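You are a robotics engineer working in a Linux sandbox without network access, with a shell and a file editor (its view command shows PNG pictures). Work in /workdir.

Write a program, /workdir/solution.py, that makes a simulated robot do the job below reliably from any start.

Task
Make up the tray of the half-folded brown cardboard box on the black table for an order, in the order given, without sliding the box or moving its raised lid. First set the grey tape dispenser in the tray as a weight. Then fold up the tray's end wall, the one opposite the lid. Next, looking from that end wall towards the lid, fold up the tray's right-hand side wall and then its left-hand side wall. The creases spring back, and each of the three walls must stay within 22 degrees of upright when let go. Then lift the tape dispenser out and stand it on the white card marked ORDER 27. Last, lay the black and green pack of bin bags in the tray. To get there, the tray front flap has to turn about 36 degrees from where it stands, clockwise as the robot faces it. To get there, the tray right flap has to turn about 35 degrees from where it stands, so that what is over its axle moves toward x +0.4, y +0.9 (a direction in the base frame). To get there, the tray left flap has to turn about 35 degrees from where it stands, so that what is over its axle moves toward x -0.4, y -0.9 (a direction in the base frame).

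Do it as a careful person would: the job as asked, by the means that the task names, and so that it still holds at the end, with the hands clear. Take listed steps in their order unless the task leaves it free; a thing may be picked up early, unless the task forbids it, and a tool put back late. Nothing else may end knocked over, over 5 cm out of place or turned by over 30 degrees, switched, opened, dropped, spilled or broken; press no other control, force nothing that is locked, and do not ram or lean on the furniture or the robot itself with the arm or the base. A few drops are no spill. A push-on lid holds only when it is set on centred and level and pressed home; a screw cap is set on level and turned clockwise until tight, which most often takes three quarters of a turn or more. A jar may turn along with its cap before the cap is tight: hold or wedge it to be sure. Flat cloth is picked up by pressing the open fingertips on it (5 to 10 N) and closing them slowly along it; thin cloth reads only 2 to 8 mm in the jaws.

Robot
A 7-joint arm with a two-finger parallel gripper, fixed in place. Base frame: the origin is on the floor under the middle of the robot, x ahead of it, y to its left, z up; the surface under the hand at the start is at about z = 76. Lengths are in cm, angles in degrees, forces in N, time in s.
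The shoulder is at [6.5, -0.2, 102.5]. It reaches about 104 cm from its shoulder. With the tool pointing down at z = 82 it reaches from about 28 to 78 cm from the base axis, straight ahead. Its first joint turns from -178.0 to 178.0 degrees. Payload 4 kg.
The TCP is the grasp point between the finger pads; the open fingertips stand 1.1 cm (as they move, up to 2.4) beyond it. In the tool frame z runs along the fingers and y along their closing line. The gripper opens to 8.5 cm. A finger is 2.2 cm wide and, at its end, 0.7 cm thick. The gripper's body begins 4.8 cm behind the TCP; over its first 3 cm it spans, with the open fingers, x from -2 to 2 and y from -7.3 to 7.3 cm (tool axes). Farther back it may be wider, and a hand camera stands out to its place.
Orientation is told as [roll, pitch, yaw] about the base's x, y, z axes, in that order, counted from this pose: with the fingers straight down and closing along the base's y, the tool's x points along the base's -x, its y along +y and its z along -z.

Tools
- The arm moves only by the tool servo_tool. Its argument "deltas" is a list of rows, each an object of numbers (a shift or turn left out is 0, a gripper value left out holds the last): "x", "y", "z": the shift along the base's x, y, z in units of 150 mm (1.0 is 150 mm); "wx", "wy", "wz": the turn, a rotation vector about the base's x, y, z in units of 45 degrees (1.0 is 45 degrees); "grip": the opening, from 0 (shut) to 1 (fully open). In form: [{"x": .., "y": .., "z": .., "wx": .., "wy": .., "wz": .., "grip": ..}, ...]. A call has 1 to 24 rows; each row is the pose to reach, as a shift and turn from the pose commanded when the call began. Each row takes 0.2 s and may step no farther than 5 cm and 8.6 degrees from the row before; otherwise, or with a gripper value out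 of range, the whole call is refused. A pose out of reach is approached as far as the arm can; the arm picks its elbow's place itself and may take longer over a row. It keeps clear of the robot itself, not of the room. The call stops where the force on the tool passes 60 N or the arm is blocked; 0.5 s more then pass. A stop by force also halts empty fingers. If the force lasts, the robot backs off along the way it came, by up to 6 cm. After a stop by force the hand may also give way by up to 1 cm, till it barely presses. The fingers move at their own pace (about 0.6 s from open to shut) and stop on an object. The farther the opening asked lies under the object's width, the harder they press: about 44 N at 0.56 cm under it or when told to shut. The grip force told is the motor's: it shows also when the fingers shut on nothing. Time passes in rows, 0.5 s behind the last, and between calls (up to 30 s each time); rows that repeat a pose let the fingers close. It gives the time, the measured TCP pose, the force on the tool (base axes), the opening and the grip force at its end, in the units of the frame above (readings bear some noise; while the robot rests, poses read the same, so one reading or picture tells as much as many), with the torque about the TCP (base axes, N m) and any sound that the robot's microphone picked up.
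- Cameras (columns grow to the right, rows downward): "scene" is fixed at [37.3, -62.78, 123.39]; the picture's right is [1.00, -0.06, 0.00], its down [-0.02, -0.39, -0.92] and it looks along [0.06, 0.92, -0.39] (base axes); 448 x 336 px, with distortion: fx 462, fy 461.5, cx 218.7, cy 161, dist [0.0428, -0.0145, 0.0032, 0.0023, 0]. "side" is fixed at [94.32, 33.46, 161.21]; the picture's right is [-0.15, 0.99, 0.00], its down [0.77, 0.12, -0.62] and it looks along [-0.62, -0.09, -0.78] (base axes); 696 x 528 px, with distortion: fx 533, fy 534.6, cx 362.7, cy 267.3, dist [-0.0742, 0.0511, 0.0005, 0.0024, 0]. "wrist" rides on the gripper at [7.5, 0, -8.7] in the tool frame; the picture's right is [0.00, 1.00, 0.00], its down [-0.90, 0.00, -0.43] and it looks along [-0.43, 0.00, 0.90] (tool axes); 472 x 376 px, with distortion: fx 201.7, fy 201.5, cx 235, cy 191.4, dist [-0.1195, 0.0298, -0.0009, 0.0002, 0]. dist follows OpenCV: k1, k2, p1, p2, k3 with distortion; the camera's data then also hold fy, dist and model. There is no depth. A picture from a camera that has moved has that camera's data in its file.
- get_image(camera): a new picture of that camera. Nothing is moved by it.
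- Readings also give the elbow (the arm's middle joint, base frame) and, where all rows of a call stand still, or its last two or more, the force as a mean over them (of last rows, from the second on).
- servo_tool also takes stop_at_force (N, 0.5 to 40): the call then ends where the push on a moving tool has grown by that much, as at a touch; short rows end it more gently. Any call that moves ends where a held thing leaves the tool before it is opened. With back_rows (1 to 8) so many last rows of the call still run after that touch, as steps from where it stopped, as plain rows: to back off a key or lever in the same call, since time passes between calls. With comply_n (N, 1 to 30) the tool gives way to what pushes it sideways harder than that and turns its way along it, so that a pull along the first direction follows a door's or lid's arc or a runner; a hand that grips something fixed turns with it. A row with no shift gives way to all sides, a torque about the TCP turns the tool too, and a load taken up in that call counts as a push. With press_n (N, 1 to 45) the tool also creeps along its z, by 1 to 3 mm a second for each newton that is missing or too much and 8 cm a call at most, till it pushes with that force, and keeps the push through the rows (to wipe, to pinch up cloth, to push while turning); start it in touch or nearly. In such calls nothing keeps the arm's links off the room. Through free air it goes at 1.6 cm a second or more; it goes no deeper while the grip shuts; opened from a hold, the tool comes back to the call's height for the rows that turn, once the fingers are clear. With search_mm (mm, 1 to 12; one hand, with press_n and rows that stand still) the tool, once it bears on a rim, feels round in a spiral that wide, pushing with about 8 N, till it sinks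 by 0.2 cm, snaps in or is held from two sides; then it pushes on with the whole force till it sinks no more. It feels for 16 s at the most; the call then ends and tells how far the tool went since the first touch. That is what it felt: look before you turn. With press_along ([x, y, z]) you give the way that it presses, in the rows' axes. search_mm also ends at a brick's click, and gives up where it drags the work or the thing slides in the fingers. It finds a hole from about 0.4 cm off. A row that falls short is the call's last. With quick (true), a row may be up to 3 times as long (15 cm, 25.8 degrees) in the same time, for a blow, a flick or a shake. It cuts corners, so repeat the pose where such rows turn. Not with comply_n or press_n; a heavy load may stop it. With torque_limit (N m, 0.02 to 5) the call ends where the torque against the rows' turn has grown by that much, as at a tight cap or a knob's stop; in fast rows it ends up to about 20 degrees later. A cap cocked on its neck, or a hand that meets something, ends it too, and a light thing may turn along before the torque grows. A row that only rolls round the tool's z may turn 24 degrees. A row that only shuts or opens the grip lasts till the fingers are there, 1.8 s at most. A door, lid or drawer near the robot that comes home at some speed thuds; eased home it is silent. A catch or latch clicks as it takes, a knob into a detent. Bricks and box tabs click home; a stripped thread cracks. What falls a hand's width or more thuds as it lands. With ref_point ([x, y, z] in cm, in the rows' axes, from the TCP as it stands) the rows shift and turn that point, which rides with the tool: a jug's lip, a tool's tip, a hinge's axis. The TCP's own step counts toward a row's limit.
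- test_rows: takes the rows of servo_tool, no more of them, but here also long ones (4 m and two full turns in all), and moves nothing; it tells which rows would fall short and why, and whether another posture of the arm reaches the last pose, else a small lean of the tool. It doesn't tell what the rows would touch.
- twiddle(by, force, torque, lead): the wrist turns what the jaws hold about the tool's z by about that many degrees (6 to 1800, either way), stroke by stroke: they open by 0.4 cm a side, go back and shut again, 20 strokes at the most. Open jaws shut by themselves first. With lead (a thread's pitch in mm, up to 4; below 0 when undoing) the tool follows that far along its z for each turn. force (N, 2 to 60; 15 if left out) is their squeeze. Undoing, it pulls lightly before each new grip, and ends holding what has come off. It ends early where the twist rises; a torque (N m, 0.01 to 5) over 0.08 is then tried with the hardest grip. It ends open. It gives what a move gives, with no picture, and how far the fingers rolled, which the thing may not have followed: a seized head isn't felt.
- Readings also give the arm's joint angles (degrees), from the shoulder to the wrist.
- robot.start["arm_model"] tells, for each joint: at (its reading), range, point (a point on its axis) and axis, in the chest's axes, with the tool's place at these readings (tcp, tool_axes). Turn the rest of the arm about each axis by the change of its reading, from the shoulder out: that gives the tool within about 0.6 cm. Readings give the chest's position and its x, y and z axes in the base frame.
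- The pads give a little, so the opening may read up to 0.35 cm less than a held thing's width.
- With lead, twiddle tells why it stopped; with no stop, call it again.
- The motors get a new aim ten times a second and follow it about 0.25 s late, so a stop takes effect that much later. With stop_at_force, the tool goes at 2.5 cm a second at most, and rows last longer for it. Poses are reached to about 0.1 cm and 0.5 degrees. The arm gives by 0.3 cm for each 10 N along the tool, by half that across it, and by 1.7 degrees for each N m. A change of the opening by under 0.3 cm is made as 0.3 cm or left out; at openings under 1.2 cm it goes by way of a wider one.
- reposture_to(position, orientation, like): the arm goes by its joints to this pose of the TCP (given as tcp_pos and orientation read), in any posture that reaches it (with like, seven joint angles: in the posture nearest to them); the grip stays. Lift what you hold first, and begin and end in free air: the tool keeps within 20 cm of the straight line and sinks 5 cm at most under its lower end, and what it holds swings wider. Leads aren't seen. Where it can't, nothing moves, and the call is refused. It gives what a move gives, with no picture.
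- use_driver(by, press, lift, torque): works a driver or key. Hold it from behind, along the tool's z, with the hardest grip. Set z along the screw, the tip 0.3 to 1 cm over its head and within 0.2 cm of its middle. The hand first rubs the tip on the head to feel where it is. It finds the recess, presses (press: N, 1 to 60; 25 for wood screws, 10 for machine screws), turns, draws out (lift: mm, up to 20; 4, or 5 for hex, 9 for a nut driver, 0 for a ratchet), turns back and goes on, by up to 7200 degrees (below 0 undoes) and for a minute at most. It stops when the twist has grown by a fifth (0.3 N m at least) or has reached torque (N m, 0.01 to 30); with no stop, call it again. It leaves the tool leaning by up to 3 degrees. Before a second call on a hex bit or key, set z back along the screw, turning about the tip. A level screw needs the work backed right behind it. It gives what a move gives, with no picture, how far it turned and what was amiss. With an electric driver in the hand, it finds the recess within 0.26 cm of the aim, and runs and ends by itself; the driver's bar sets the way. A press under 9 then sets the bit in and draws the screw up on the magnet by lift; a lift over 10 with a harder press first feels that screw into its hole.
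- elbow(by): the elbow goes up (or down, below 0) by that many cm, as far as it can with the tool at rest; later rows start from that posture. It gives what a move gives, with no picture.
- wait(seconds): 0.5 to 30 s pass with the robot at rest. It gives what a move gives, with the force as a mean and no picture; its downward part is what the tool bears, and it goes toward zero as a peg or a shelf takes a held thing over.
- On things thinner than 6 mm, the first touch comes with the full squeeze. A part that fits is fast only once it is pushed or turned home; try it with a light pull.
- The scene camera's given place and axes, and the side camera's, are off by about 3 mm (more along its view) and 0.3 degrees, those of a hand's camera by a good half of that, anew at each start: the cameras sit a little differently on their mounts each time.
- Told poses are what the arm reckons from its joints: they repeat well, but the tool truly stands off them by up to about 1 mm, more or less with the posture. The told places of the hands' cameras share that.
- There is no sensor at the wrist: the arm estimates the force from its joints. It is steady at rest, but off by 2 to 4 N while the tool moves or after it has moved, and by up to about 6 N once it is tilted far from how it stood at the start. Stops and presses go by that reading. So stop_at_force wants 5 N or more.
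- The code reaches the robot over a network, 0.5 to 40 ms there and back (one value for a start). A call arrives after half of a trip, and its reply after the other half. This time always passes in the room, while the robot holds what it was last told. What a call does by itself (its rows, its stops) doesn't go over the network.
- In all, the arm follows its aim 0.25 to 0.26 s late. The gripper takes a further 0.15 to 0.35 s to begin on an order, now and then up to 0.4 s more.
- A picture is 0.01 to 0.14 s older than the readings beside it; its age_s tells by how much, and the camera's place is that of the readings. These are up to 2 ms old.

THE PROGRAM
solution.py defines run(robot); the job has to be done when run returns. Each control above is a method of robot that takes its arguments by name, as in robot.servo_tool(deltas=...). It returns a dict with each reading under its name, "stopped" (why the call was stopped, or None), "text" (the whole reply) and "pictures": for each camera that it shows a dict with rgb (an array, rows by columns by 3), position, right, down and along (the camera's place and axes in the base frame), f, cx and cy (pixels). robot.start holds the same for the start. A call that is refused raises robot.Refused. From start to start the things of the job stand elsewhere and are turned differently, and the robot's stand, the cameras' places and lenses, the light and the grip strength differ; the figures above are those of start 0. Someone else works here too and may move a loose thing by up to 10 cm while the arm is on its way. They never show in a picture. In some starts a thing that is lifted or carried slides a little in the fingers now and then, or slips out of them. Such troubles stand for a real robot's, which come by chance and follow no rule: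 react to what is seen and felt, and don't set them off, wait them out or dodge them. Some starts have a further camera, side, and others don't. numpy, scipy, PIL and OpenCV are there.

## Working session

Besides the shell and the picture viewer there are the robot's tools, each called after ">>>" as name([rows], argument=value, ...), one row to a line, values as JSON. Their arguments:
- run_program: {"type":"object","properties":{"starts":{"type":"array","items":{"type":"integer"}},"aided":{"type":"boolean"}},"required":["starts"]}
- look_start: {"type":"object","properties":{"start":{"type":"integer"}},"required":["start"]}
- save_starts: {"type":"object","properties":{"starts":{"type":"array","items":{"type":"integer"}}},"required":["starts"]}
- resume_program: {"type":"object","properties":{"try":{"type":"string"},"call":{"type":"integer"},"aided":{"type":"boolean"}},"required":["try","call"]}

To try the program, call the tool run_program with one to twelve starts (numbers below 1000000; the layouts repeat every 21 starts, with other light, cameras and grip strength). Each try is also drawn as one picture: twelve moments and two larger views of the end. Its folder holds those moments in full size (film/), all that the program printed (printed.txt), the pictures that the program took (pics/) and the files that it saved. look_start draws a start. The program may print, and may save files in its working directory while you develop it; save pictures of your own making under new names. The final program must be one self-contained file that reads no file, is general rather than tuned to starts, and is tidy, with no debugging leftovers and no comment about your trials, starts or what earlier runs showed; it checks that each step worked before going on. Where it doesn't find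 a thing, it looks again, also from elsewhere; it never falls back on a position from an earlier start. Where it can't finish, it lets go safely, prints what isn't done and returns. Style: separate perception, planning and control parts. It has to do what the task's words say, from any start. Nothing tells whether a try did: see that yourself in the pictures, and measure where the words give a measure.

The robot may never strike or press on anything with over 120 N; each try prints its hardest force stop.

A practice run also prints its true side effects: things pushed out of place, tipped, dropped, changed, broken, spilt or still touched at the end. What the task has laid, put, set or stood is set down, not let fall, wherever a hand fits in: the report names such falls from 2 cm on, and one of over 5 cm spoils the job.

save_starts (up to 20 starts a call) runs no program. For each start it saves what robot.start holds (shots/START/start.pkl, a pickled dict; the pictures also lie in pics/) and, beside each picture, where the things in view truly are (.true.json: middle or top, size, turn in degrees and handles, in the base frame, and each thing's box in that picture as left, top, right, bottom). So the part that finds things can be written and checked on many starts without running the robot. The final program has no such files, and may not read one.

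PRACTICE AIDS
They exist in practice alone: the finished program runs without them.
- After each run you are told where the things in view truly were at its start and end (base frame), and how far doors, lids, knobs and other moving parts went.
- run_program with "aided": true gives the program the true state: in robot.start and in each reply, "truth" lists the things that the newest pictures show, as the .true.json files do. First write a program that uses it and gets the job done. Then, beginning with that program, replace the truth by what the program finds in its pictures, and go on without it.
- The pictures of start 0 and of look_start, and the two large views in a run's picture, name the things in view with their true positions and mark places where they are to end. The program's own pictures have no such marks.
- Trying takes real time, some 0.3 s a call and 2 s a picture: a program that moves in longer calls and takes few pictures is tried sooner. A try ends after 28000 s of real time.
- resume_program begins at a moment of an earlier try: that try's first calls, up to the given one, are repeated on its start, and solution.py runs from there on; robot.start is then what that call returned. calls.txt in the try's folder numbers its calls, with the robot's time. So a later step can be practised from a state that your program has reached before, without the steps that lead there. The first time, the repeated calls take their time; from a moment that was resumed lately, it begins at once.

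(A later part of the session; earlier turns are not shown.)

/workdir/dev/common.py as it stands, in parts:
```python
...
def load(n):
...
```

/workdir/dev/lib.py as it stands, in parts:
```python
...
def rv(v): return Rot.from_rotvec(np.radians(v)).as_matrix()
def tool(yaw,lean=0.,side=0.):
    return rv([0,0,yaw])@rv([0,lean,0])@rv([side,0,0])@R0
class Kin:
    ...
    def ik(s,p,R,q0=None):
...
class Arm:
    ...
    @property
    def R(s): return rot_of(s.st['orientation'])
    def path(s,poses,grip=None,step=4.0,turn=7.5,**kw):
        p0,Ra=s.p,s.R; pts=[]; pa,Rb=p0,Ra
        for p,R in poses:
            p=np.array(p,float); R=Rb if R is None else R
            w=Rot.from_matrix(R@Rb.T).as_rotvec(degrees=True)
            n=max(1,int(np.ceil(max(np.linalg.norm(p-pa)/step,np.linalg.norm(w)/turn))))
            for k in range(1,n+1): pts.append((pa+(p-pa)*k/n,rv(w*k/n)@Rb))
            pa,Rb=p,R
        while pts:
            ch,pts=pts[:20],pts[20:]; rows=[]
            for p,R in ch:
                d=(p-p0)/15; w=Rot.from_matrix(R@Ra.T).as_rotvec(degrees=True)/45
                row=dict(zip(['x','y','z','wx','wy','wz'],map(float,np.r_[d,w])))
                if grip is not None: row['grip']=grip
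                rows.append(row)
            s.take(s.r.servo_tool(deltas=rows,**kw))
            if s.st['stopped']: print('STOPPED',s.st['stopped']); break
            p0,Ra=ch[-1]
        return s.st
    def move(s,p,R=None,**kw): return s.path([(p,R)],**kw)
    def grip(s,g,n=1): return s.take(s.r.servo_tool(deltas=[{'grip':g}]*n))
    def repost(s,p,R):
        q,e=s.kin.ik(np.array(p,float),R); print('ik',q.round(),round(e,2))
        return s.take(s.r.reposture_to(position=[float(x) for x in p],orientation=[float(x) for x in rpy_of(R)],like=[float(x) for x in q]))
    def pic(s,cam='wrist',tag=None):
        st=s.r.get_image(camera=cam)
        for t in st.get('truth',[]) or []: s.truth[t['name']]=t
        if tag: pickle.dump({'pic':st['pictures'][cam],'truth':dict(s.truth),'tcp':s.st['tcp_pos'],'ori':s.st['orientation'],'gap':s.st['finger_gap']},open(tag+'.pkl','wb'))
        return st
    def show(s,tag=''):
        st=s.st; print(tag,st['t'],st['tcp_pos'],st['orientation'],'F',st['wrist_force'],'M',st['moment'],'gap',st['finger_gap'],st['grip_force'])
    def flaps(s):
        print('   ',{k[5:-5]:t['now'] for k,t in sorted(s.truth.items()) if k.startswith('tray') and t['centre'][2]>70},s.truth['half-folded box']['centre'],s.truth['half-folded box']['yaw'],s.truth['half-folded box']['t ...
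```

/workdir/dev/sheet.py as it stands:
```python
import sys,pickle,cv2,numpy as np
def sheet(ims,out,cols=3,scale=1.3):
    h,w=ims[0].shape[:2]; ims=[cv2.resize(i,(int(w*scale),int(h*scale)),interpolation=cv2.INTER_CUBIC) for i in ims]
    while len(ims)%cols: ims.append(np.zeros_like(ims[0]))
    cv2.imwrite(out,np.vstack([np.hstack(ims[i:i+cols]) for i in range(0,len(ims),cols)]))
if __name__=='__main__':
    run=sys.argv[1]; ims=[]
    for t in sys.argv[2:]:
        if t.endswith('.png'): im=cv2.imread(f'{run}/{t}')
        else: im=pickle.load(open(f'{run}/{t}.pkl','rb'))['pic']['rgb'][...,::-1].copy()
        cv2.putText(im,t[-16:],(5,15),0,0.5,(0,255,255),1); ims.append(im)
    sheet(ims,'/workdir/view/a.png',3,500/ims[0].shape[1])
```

>>> resume_program(try="runs/004_start0", call=21, aided=true)

```text
start 0: the program ran to its end; ended at 96 s after 51 calls; force stops 0; side effects: none; picture: runs/005_start0/film.png
truly, at the start (base frame, cm): tape dispenser middle [64.3, -0.7, 79.6], turned 45.0 degrees; half-folded box middle [44.5, 23.3, 76.1], turned -25.0 degrees; tray front flap middle [32.5, 29.0, 78.4], turned to 54.0 degrees (shut 90.0, open 0.0); tray right flap middle [38.9, 12.5, 78.4], turned to 55.0 degrees (shut 90.0, open 0.0); tray left flap middle [49.3, 34.6, 78.4], turned to 55.0 degrees (shut 90.0, open 0.0); order card middle [20.5, 41.7, 76.1], turned 45.0 degrees; roll of bin bags middle [22.7, 62.2, 78.6], turned 45.0 degrees; tray left corner tab middle [37.9, 38.6, 79.7], turned to 64.0 degrees (shut 90.0, open 0.0); tray right corner tab middle [28.8, 19.0, 79.8], turned to 81.0 degrees (shut 90.0, open 0.0); kitchen roll pack middle [59.7, 60.1, 106.0], turned -46.0 degrees; box lid middle [-5.2, 71.4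, 106.5], turned to -0.0 degrees (shut 0.0, open 98.0); takeaway box middle [-5.5, 71.2, 104.6], turned -138.0 degrees; box lid middle [-5.4, 71.9, 100.1], turned to -0.0 degrees (shut 0.0, open 98.0); lid left corner tab middle [65.1, 25.8, 100.7], turned to 85.4 degrees (shut 85.0, open 0.0); takeaway box middle [-5.7, 71.7, 98.2], turned -139.0 degrees; kitchen roll pack middle [45.0, 74.0, 86.0], turned -40.0 degrees
truly, at the end (base frame, cm): tape dispenser middle [45.8, 22.8, 79.8], turned 155.0 degrees; half-folded box middle [44.5, 23.3, 76.1], turned -25.0 degrees; tray front flap middle [33.7, 28.4, 78.9], turned to 83.5 degrees (shut 90.0, open 0.0); tray right flap middle [39.7, 14.1, 78.9], turned to 94.5 degrees (shut 90.0, open 0.0); tray left flap middle [48.5, 32.9, 78.9], turned to 95.2 degrees (shut 90.0, open 0.0); order card middle [20.5, 41.7, 76.1], turned 45.0 degrees; roll of bin bags middle [22.7, 62.2, 78.6], turned 45.0 degrees; lid front flap middle [61.2, 15.6, 100.0], turned to 74.0 degrees (shut 74.0, open 0.0); lid right corner tab middle [55.9, 6.0, 100.7], turned to 85.4 degrees (shut 85.0, open 0.0); lid left corner tab middle [65.1, 25.8, 100.7], turned to 85.4 degrees (shut 85.0, open 0.0); lid top flap middle [62.3, 15.1, 87.4], turned to 82.0 degrees (shut 82.0, open 0.0); tray right corner tab middle [30.8, 19.6, 79.6], turned to 134.5 degrees (shut 90.0, open 0.0); tray left corner tab middle [38.5, 36.3, 79.6], turned to 134.5 degrees (shut 90.0, open 0.0); lid right flap middle [54.6, 5.1, 88.5], turned to 73.0 degrees (shut 73.0, open 0.0); lid left flap middle [65.0, 27.3, 88.5], turned to 73.0 degrees (shut 73.0, open 0.0); lid back flap middle [57.9, 17.1, 76.1], turned to 0.0 degrees (shut 98.0, open 0.0)
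truly, parts that move: tray front flap turns from 90 (shut) to 0 (open) degrees: 54 at the start, 53.9 to 106 on the way, 83.5 at the end; tray right flap turns from 90 (shut) to 0 (open) degrees: 55 at the start, 54.9 to 112.4 on the way, 94.5 at the end; tray left flap turns from 90 (shut) to 0 (open) degrees: 55 at the start, 54.8 to 112.3 on the way, 95.2 at the end; tray left corner tab turns from 90 (shut) to 0 (open) degrees: 64 at the start, 64 to 150.7 on the way, 134.5 at the end; tray right corner tab turns from 90 (shut) to 0 (open) degrees: 81 at the start, 81 to 152.6 on the way, 134.5 at the end; box lid turns from 0 (shut) to 98 (open) degrees: -0 at the start, -0 to -0 on the way, -0 at the end; box lid turns from 0 (shut) to 98 (open) degrees: -0 at the start, -0 to -0 on the way, -0 at the end; lid left corner tab turns from 85 (shut) to 0 (open) degrees: 85.4 at the start, 85.4 to 85.4 on the way, 85.4 at the end
 'left': 54.8, 'right corne': 127.7, 'right': 89.8} [44.6, 23.3, 76.1] -25.0 0
push 110 59.9 [38.39, 15.12, 81.97] [-0.1, 0.0, -25.3] F [-0.5, -3.7, 0.0] M [0.33, 0.02, -0.12] gap 0.0 35.4
    {'front': 80.3, 'left corne': 64.6, 'left': 54.8, 'right corne': 152.6, 'right': 112.4} [44.6, 23.4, 76.1] -25.0 0
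    {'front': 83.5, 'left corne': 64.6, 'left': 54.8, 'right corne': 134.9, 'right': 94.9} [44.6, 23.4, 76.1] -25.0 0
push 80 68.1 [47.71, 35.08, 81.88] [0.1, 0.0, -25.3] F [2.0, 1.7, -0.5] M [-0.06, 0.11, -0.14] gap 0.0 34.7
    {'front': 83.2, 'left corne': 88.9, 'left': 90.4, 'right corne': 134.9, 'right': 94.9} [44.6, 23.4, 76.1] -25.0 0
    {'front': 84.1, 'left corne': 71.2, 'left': 72.6, 'right corne': 134.8, 'right': 94.8} [44.6, 23.4, 76.1] -25.0 0
push 90 72.0 [47.52, 34.61, 81.9] [0.2, 0.0, -25.3] F [1.7, 1.8, -0.6] M [0.24, 0.24, -0.12] gap 0.0 35.2
    {'front': 84.2, 'left corne': 125.0, 'left': 96.9, 'right corne': 134.8, 'right': 94.8} [44.6, 23.3, 76.1] -25.0 0
    {'front': 83.5, 'left corne': 107.6, 'left': 79.2, 'right corne': 134.7, 'right': 94.8} [44.6, 23.3, 76.1] -25.0 0
push 95 76.3 [47.41, 34.3, 81.96] [0.2, 0.0, -25.3] F [0.8, 3.2, 2.1] M [0.01, 0.13, -0.18] gap 0.0 35.5
    {'front': 81.8, 'left corne': 132.6, 'left': 100.7, 'right corne': 134.7, 'right': 94.7} [44.5, 23.3, 76.1] -25.0 0
    {'front': 83.6, 'left corne': 117.2, 'left': 83.7, 'right corne': 134.7, 'right': 94.7} [44.5, 23.3, 76.1] -25.0 0
push 100 80.4 [47.23, 33.96, 82.04] [0.2, 0.0, -25.3] F [-0.8, 1.9, -1.2] M [0.1, -0.1, -0.21] gap 0.0 35.3
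    {'front': 80.8, 'left corne': 141.8, 'left': 105.1, 'right corne': 134.6, 'right': 94.6} [44.5, 23.3, 76.1] -25.0 0
    {'front': 83.6, 'left corne': 124.2, 'left': 87.5, 'right corne': 134.6, 'right': 94.6} [44.5, 23.3, 76.1] -25.0 0
push 105 84.8 [47.11, 33.58, 81.99] [0.2, 0.0, -25.3] F [1.6, 0.6, -1.0] M [0.16, 0.18, -0.23] gap 0.0 35.6
    {'front': 80.1, 'left corne': 148.7, 'left': 109.8, 'right corne': 134.6, 'right': 94.6} [44.5, 23.3, 76.1] -25.0 0
    {'front': 83.5, 'left corne': 130.9, 'left': 92.2, 'right corne': 134.5, 'right': 94.6} [44.5, 23.3, 76.1] -25.0 0
push 110 90.0 [46.97, 33.39, 82.02] [0.2, 0.0, -25.3] F [0.2, 1.2, -0.6] M [-0.03, 0.22, -0.18] gap 0.0 35.7
    {'front': 79.4, 'left corne': 150.7, 'left': 112.3, 'right corne': 134.5, 'right': 94.5} [44.5, 23.3, 76.1] -25.0 0
    {'front': 83.5, 'left corne': 134.5, 'left': 95.2, 'right corne': 134.5, 'right': 94.5} [44.5, 23.3, 76.1] -25.0 0
```

```bash
cd /workdir; head -22 runs/005_start0/printed.txt | cut -c1-130; python3 dev/sheet.py runs/005_start0 f1 f2 f3 film/05_*.png 2>/dev/null; ls runs/005_start0/film;  python3 -c "
import pickle,cv2,numpy as np
g=lambda t:pickle.load(open('runs/005_start0/'+t+'.pkl','rb'))['pic']['rgb'][...,::-1]
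a=cv2.resize(g('f1')[:260,80:400],None,fx=2.5,fy=2.5,interpolation=cv2.INTER_CUBIC)
b=cv2.resize(g('f3')[110:273,120:320],(800,650),interpolation=cv2.INTER_CUBIC)
cv2.imwrite('view/a.png',np.hstack([a,b]))"
```

```text
    {'front': 53.9, 'left corne': 64.0, 'left': 55.0, 'right corne': 81.0, 'right': 55.0} [44.5, 23.3, 76.1] -25.0 0
push 105 31.8 [33.79, 28.31, 82.06] [0.1, 0.1, -25.3] F [-2.3, 0.9, -1.4] M [-0.09, -0.24, -0.16] gap 0.0 35.5
    {'front': 106.0, 'left corne': 64.8, 'left': 54.9, 'right corne': 81.0, 'right': 54.9} [44.5, 23.3, 76.1] -25.0 0
    {'front': 88.3, 'left corne': 64.8, 'left': 54.9, 'right corne': 81.0, 'right': 54.9} [44.5, 23.3, 76.1] -25.0 0
push 80 39.2 [37.65, 13.28, 81.98] [0.0, 0.0, -25.3] F [-0.9, -1.7, -0.1] M [0.14, -0.09, -0.24] gap 0.0 35.2
    {'front': 87.8, 'left corne': 64.7, 'left': 54.9, 'right corne': 87.5, 'right': 88.9} [44.5, 23.3, 76.1] -25.0 0
    {'front': 87.8, 'left corne': 64.7, 'left': 54.9, 'right corne': 83.2, 'right': 71.1} [44.5, 23.3, 76.1] -25.0 0
push 90 43.2 [37.78, 13.72, 81.99] [-0.2, 0.0, -25.4] F [-3.1, -5.4, 0.4] M [0.43, -0.26, -0.07] gap 0.0 34.8
    {'front': 87.4, 'left corne': 64.7, 'left': 54.9, 'right corne': 119.3, 'right': 94.0} [44.6, 23.3, 76.1] -25.0 0
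    {'front': 85.4, 'left corne': 64.7, 'left': 54.9, 'right corne': 104.2, 'right': 77.5} [44.6, 23.3, 76.1] -25.0 0
push 95 47.1 [37.94, 14.08, 82.04] [-0.1, 0.0, -25.3] F [-3.4, -3.1, -0.4] M [0.33, -0.28, -0.19] gap 0.0 35.3
    {'front': 82.9, 'left corne': 64.7, 'left': 54.9, 'right corne': 130.7, 'right': 99.1} [44.6, 23.3, 76.1] -25.0 0
    {'front': 83.5, 'left corne': 64.7, 'left': 54.8, 'right corne': 114.5, 'right': 82.1} [44.6, 23.3, 76.1] -25.0 0
push 100 51.2 [38.08, 14.38, 81.98] [-0.1, 0.0, -25.3] F [-0.8, -3.9, -1.5] M [0.37, 0.13, -0.19] gap 0.0 36.1
    {'front': 81.2, 'left corne': 64.7, 'left': 54.8, 'right corne': 138.1, 'right': 103.1} [44.6, 23.3, 76.1] -25.0 0
    {'front': 83.6, 'left corne': 64.6, 'left': 54.8, 'right corne': 120.4, 'right': 85.5} [44.6, 23.3, 76.1] -25.0 0
push 105 55.3 [38.24, 14.69, 81.95] [-0.1, 0.0, -25.3] F [0.0, -2.2, 0.3] M [0.2, -0.2, -0.17] gap 0.0 34.7
    {'front': 80.3, 'left corne': 64.6, 'left': 54.8, 'right corne': 145.1, 'right': 107.4} [44.6, 23.3, 76.1] -25.0 0
    {'front': 83.6, 'left corne': 64.6, 'left': 54.8, 'right corne': 127.7, 'right': 89.8} [44.6, 23.3, 76.1] -25.0 0
push 110 59.9 [38.39, 15.12, 81.97] [-0.1, 0.0, -25.3] F [-0.5, -3.7, 0.0] M [0.33, 0.02, -0.12] gap 0.0 35.4
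    {'front': 80.3, 'left corne': 64.6, 'left': 54.8, 'right corne': 152.6, 'right': 112.4} [44.6, 23.4, 76.1] -25.0 0
    {'front': 83.5, 'left corne': 64.6, 'left': 54.8, 'right corne': 134.9, 'right': 94.9} [44.6, 23.4, 76.1] -25.0 0
00_0s.png
01_12s.png
02_18s.png
03_29s.png
04_41s.png
05_47s.png
06_58s.png
07_65s.png
08_76s.png
09_87s.png
10_94s.png
11_96s.png
```

View /workdir/view/a.png

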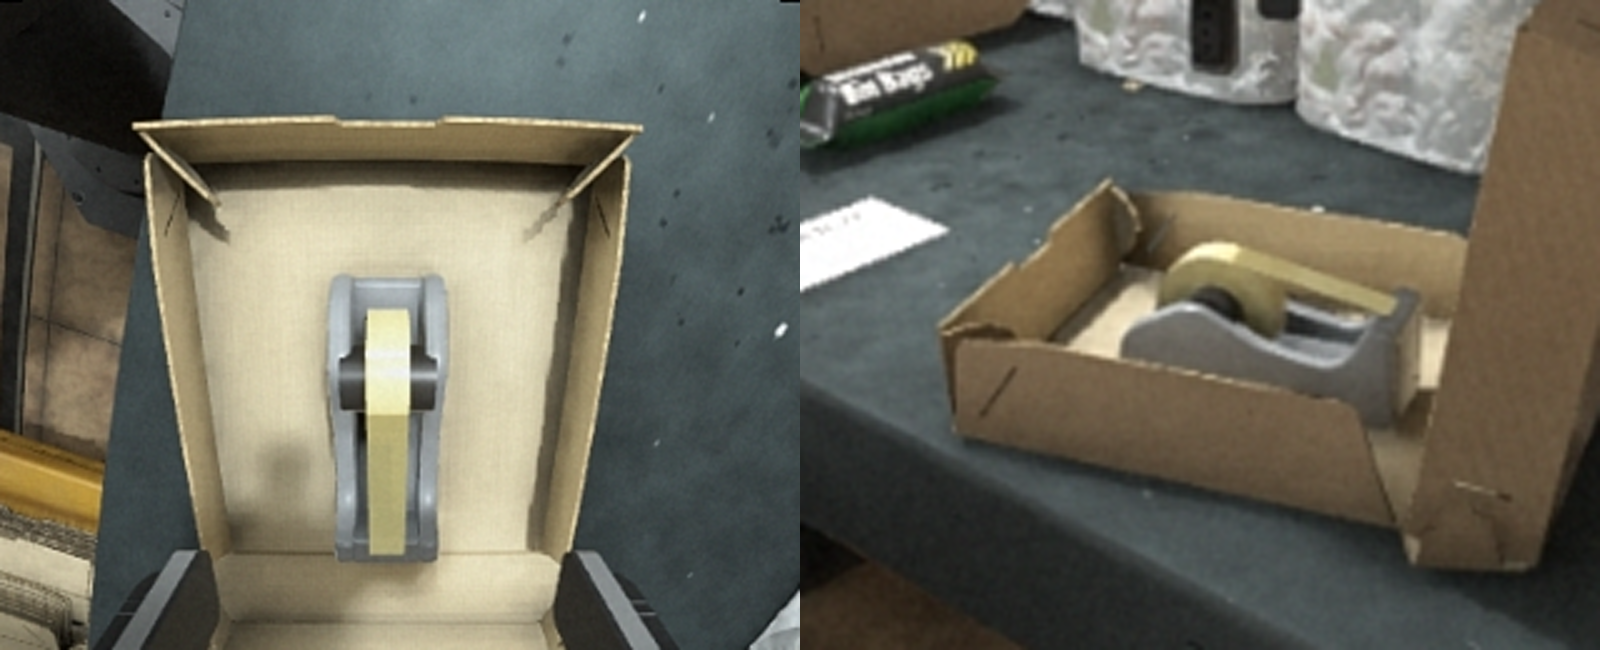

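```bash
cd /workdir
cat > dev/e4.py <<'E'
NAMES=['tape dispenser','half-folded box','order card','roll of bin bags']
class Arm2(Arm):
    seen={}
    held=None
    n=0
    def take(s,st):
        super().take(st)
        for k in NAMES:
            t=s.truth.get(k)
            if t is None: continue
            c=np.array(t['centre']); o=s.seen.get(k)
            if k==s.held:
                rel=s.R.T@(c-s.p)
                if s.rel is not None and (np.linalg.norm(rel-s.rel)>0.3 or abs(t['tilt']-s.tilt)>1): print('  SLIDE',k[:8],'t',st.get('t'),'rel',s.rel.round(1),'->',rel.round(1),'tilt',t['tilt'],'tcp',st['tcp_pos'],'gap',st['finger_gap'],'c',t['centre'],t['yaw'])
                s.rel=rel; s.tilt=t['tilt']
            elif o is not None and np.linalg.norm(c-o[0])>0.5: print('  MOVED',k[:8],'t',st.get('t'),o,'->',c,t['yaw'],t['tilt'],'tcp',s.prev,'->',st['tcp_pos'])
            s.seen[k]=(c,t['yaw'])
        s.prev=st['tcp_pos']
        return st
    def snap(s,tag,cam='wrist'):
        s.n+=1; s.pic(cam); 
        st=s.last; pickle.dump({'pic':st['pictures'][cam],'truth':dict(s.truth),'tcp':s.st['tcp_pos'],'ori':s.st['orientation'],'gap':s.st['finger_gap']},open('%02d_%s.pkl'%(s.n,tag),'wb'))
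    def pic(s,cam='wrist',tag=None):
        s.last=super().pic(cam); s.take(s.st|{'truth':s.last['truth']})
def run(robot):
    a=Arm2(robot); T=a.truth; Z=np.array([0,0,1.])
    def bx(u,v,z):
        t=T['half-folded box']; R=rv([0,0,t['yaw']]); return np.array([t['centre'][0],t['centre'][1],76.])+R@[u,v,z]
    def by(): return T['half-folded box']['yaw']
    def at(k,z): return np.array([T[k]['centre'][0],T[k]['centre'][1],76.+z])
    def ax(k): return (T[k]['yaw']+45)%180-45
    def lean_for(p,yaw):
        for l in (0,5,10,15,20,25,30,35):
            if a.kin.ik(p+[1.5,0.5,1],tool(yaw,l))[1]<0.1: return l
        return 35
    def pick(k,yaw0,z,tag):
        for i in range(4):
            c=at(k,z); yaw=ax(k)+180*round((yaw0-ax(k))/180); l=lean_for(c+[0,0,9],yaw); R=tool(yaw,l)
            a.move(c-R[:,2]*13,R); a.snap(tag+'_hover')
            if np.linalg.norm(c-at(k,z))>0.5: continue
            a.move(c-R[:,2]*6,R,step=2.5); a.snap(tag+'_near')
            if np.linalg.norm(c-at(k,z))>0.5: continue
            a.move(c,step=2)
            if np.linalg.norm(c-at(k,z))>0.5: a.move(c-R[:,2]*13); continue
            a.grip(0); a.rel=None; a.held=k; a.take(a.st)
            a.move(c+3*Z,step=1.5)
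            if a.st['finger_gap']>3 and not a.st['stopped']: a.move(c+8.5*Z,step=2)
            if a.st['finger_gap']>3 and not a.st['stopped']: return l
            a.held=None; a.show('LOST'); a.grip(1); a.move(c-R[:,2]*13); a.snap(tag+'_lost'); print(T[k])
        raise SystemExit
    def carry(poses):
        for p in poses:
            a.path([p])
            if a.st['stopped'] or a.st['finger_gap']<3:
                a.show('LOST'); a.take(robot.wait(seconds=1)); a.snap('lost'); a.snap('lost','scene'); raise SystemExit
    def put(p,tag):
        a.snap(tag+'_held'); carry([(p+2*Z,None)])
        import io,contextlib
        a.quiet=True; a.move(p-0.8*Z,step=.5,stop_at_force=5); a.quiet=False
        a.held=None; a.grip(1); a.move(a.p-a.R[:,2]*13); a.snap(tag+'_put')
    try:
        a.move([a.p[0],a.p[1],113])
        a.repost(bx(-6,0,38),tool(by())); a.snap('survey'); a.snap('survey','scene')
        D='tape dispenser'; G='roll of bin bags'; C='order card'
        p=at(D,32)+[-5,-5,0]; l=lean_for(p,-135)
        a.path([(bx(5,-14,36),tool(-80,l/2)),(p,tool(-135,l))]); a.snap('disfar')
        l=pick(D,-135,3.0,'dis')
        carry([(bx(27,-25,11.5),None),(bx(10,-27,11.5),tool(-100,l)),(bx(0,-15,11.5),tool(by(),l)),(bx(0,0,11.5),None)])
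        put(bx(0,0,3.2),'dis')
        a.move(bx(-2,0,20),tool(by())); a.snap('tray0')
        h=3.6
        a.move(bx(-17.5,0,14),grip=0); a.move(bx(-17.5,0,h+2.4))
        a.move(bx(-11.65-h/np.tan(np.radians(103))-1.2,0,h+2.4),step=1); a.move(bx(-16,0,h+2.4),step=2); a.move(bx(-16,0,14))
        a.move(bx(-2,0,20),grip=1); a.snap('tray1')
        for s in (-1,1):
            a.move(bx(-2,16.5*s,14),grip=0); a.move(bx(-2,16.5*s,h+2.4))
            a.move(bx(-2,s*(10.6+h/np.tan(np.radians(104))+0.8),h+2.4),step=1); a.move(bx(-2,15*s,h+2.4),step=2); a.move(bx(-2,15*s,14))
            a.move(bx(-2,0,20),grip=1); a.snap('tray%d'%(2+(s>0)))
        a.flaps()
        a.move(at(C,22),tool(by())); a.snap('card'); a.move(bx(-2,0,20))
        l=pick(D,by(),3.2,'dis2')
        carry([(at(C,11.7),tool(ax(C)-180*(ax(C)>20),l))])
        put(at(C,3.2),'dis2')
        p=at(G,25)+[0,-5,0]; a.move(p,tool(-135,lean_for(p,-135))); a.snap('bagfar')
        l=pick(G,-135,3.0,'bag')
        carry([(bx(-1,0,11.5),tool(by(),l))])
        put(bx(-1,0,3.2),'bag')
        a.move(bx(-2,0,20),tool(by())); a.snap('end'); a.snap('end','scene')
    except SystemExit: pass
E
sed -i "s/if s.st\['stopped'\]: print('STOPPED',s.st\['stopped'\]); break/if s.st['stopped']:\n                if not getattr(s,'quiet',0): print('STOPPED',s.st['stopped'][:120])\n                break/; s/; print('ik',q.round(),round(e,2))//" dev/lib.py
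cat dev/lib.py dev/e4.py > solution.py
```

```text
(no output)
```

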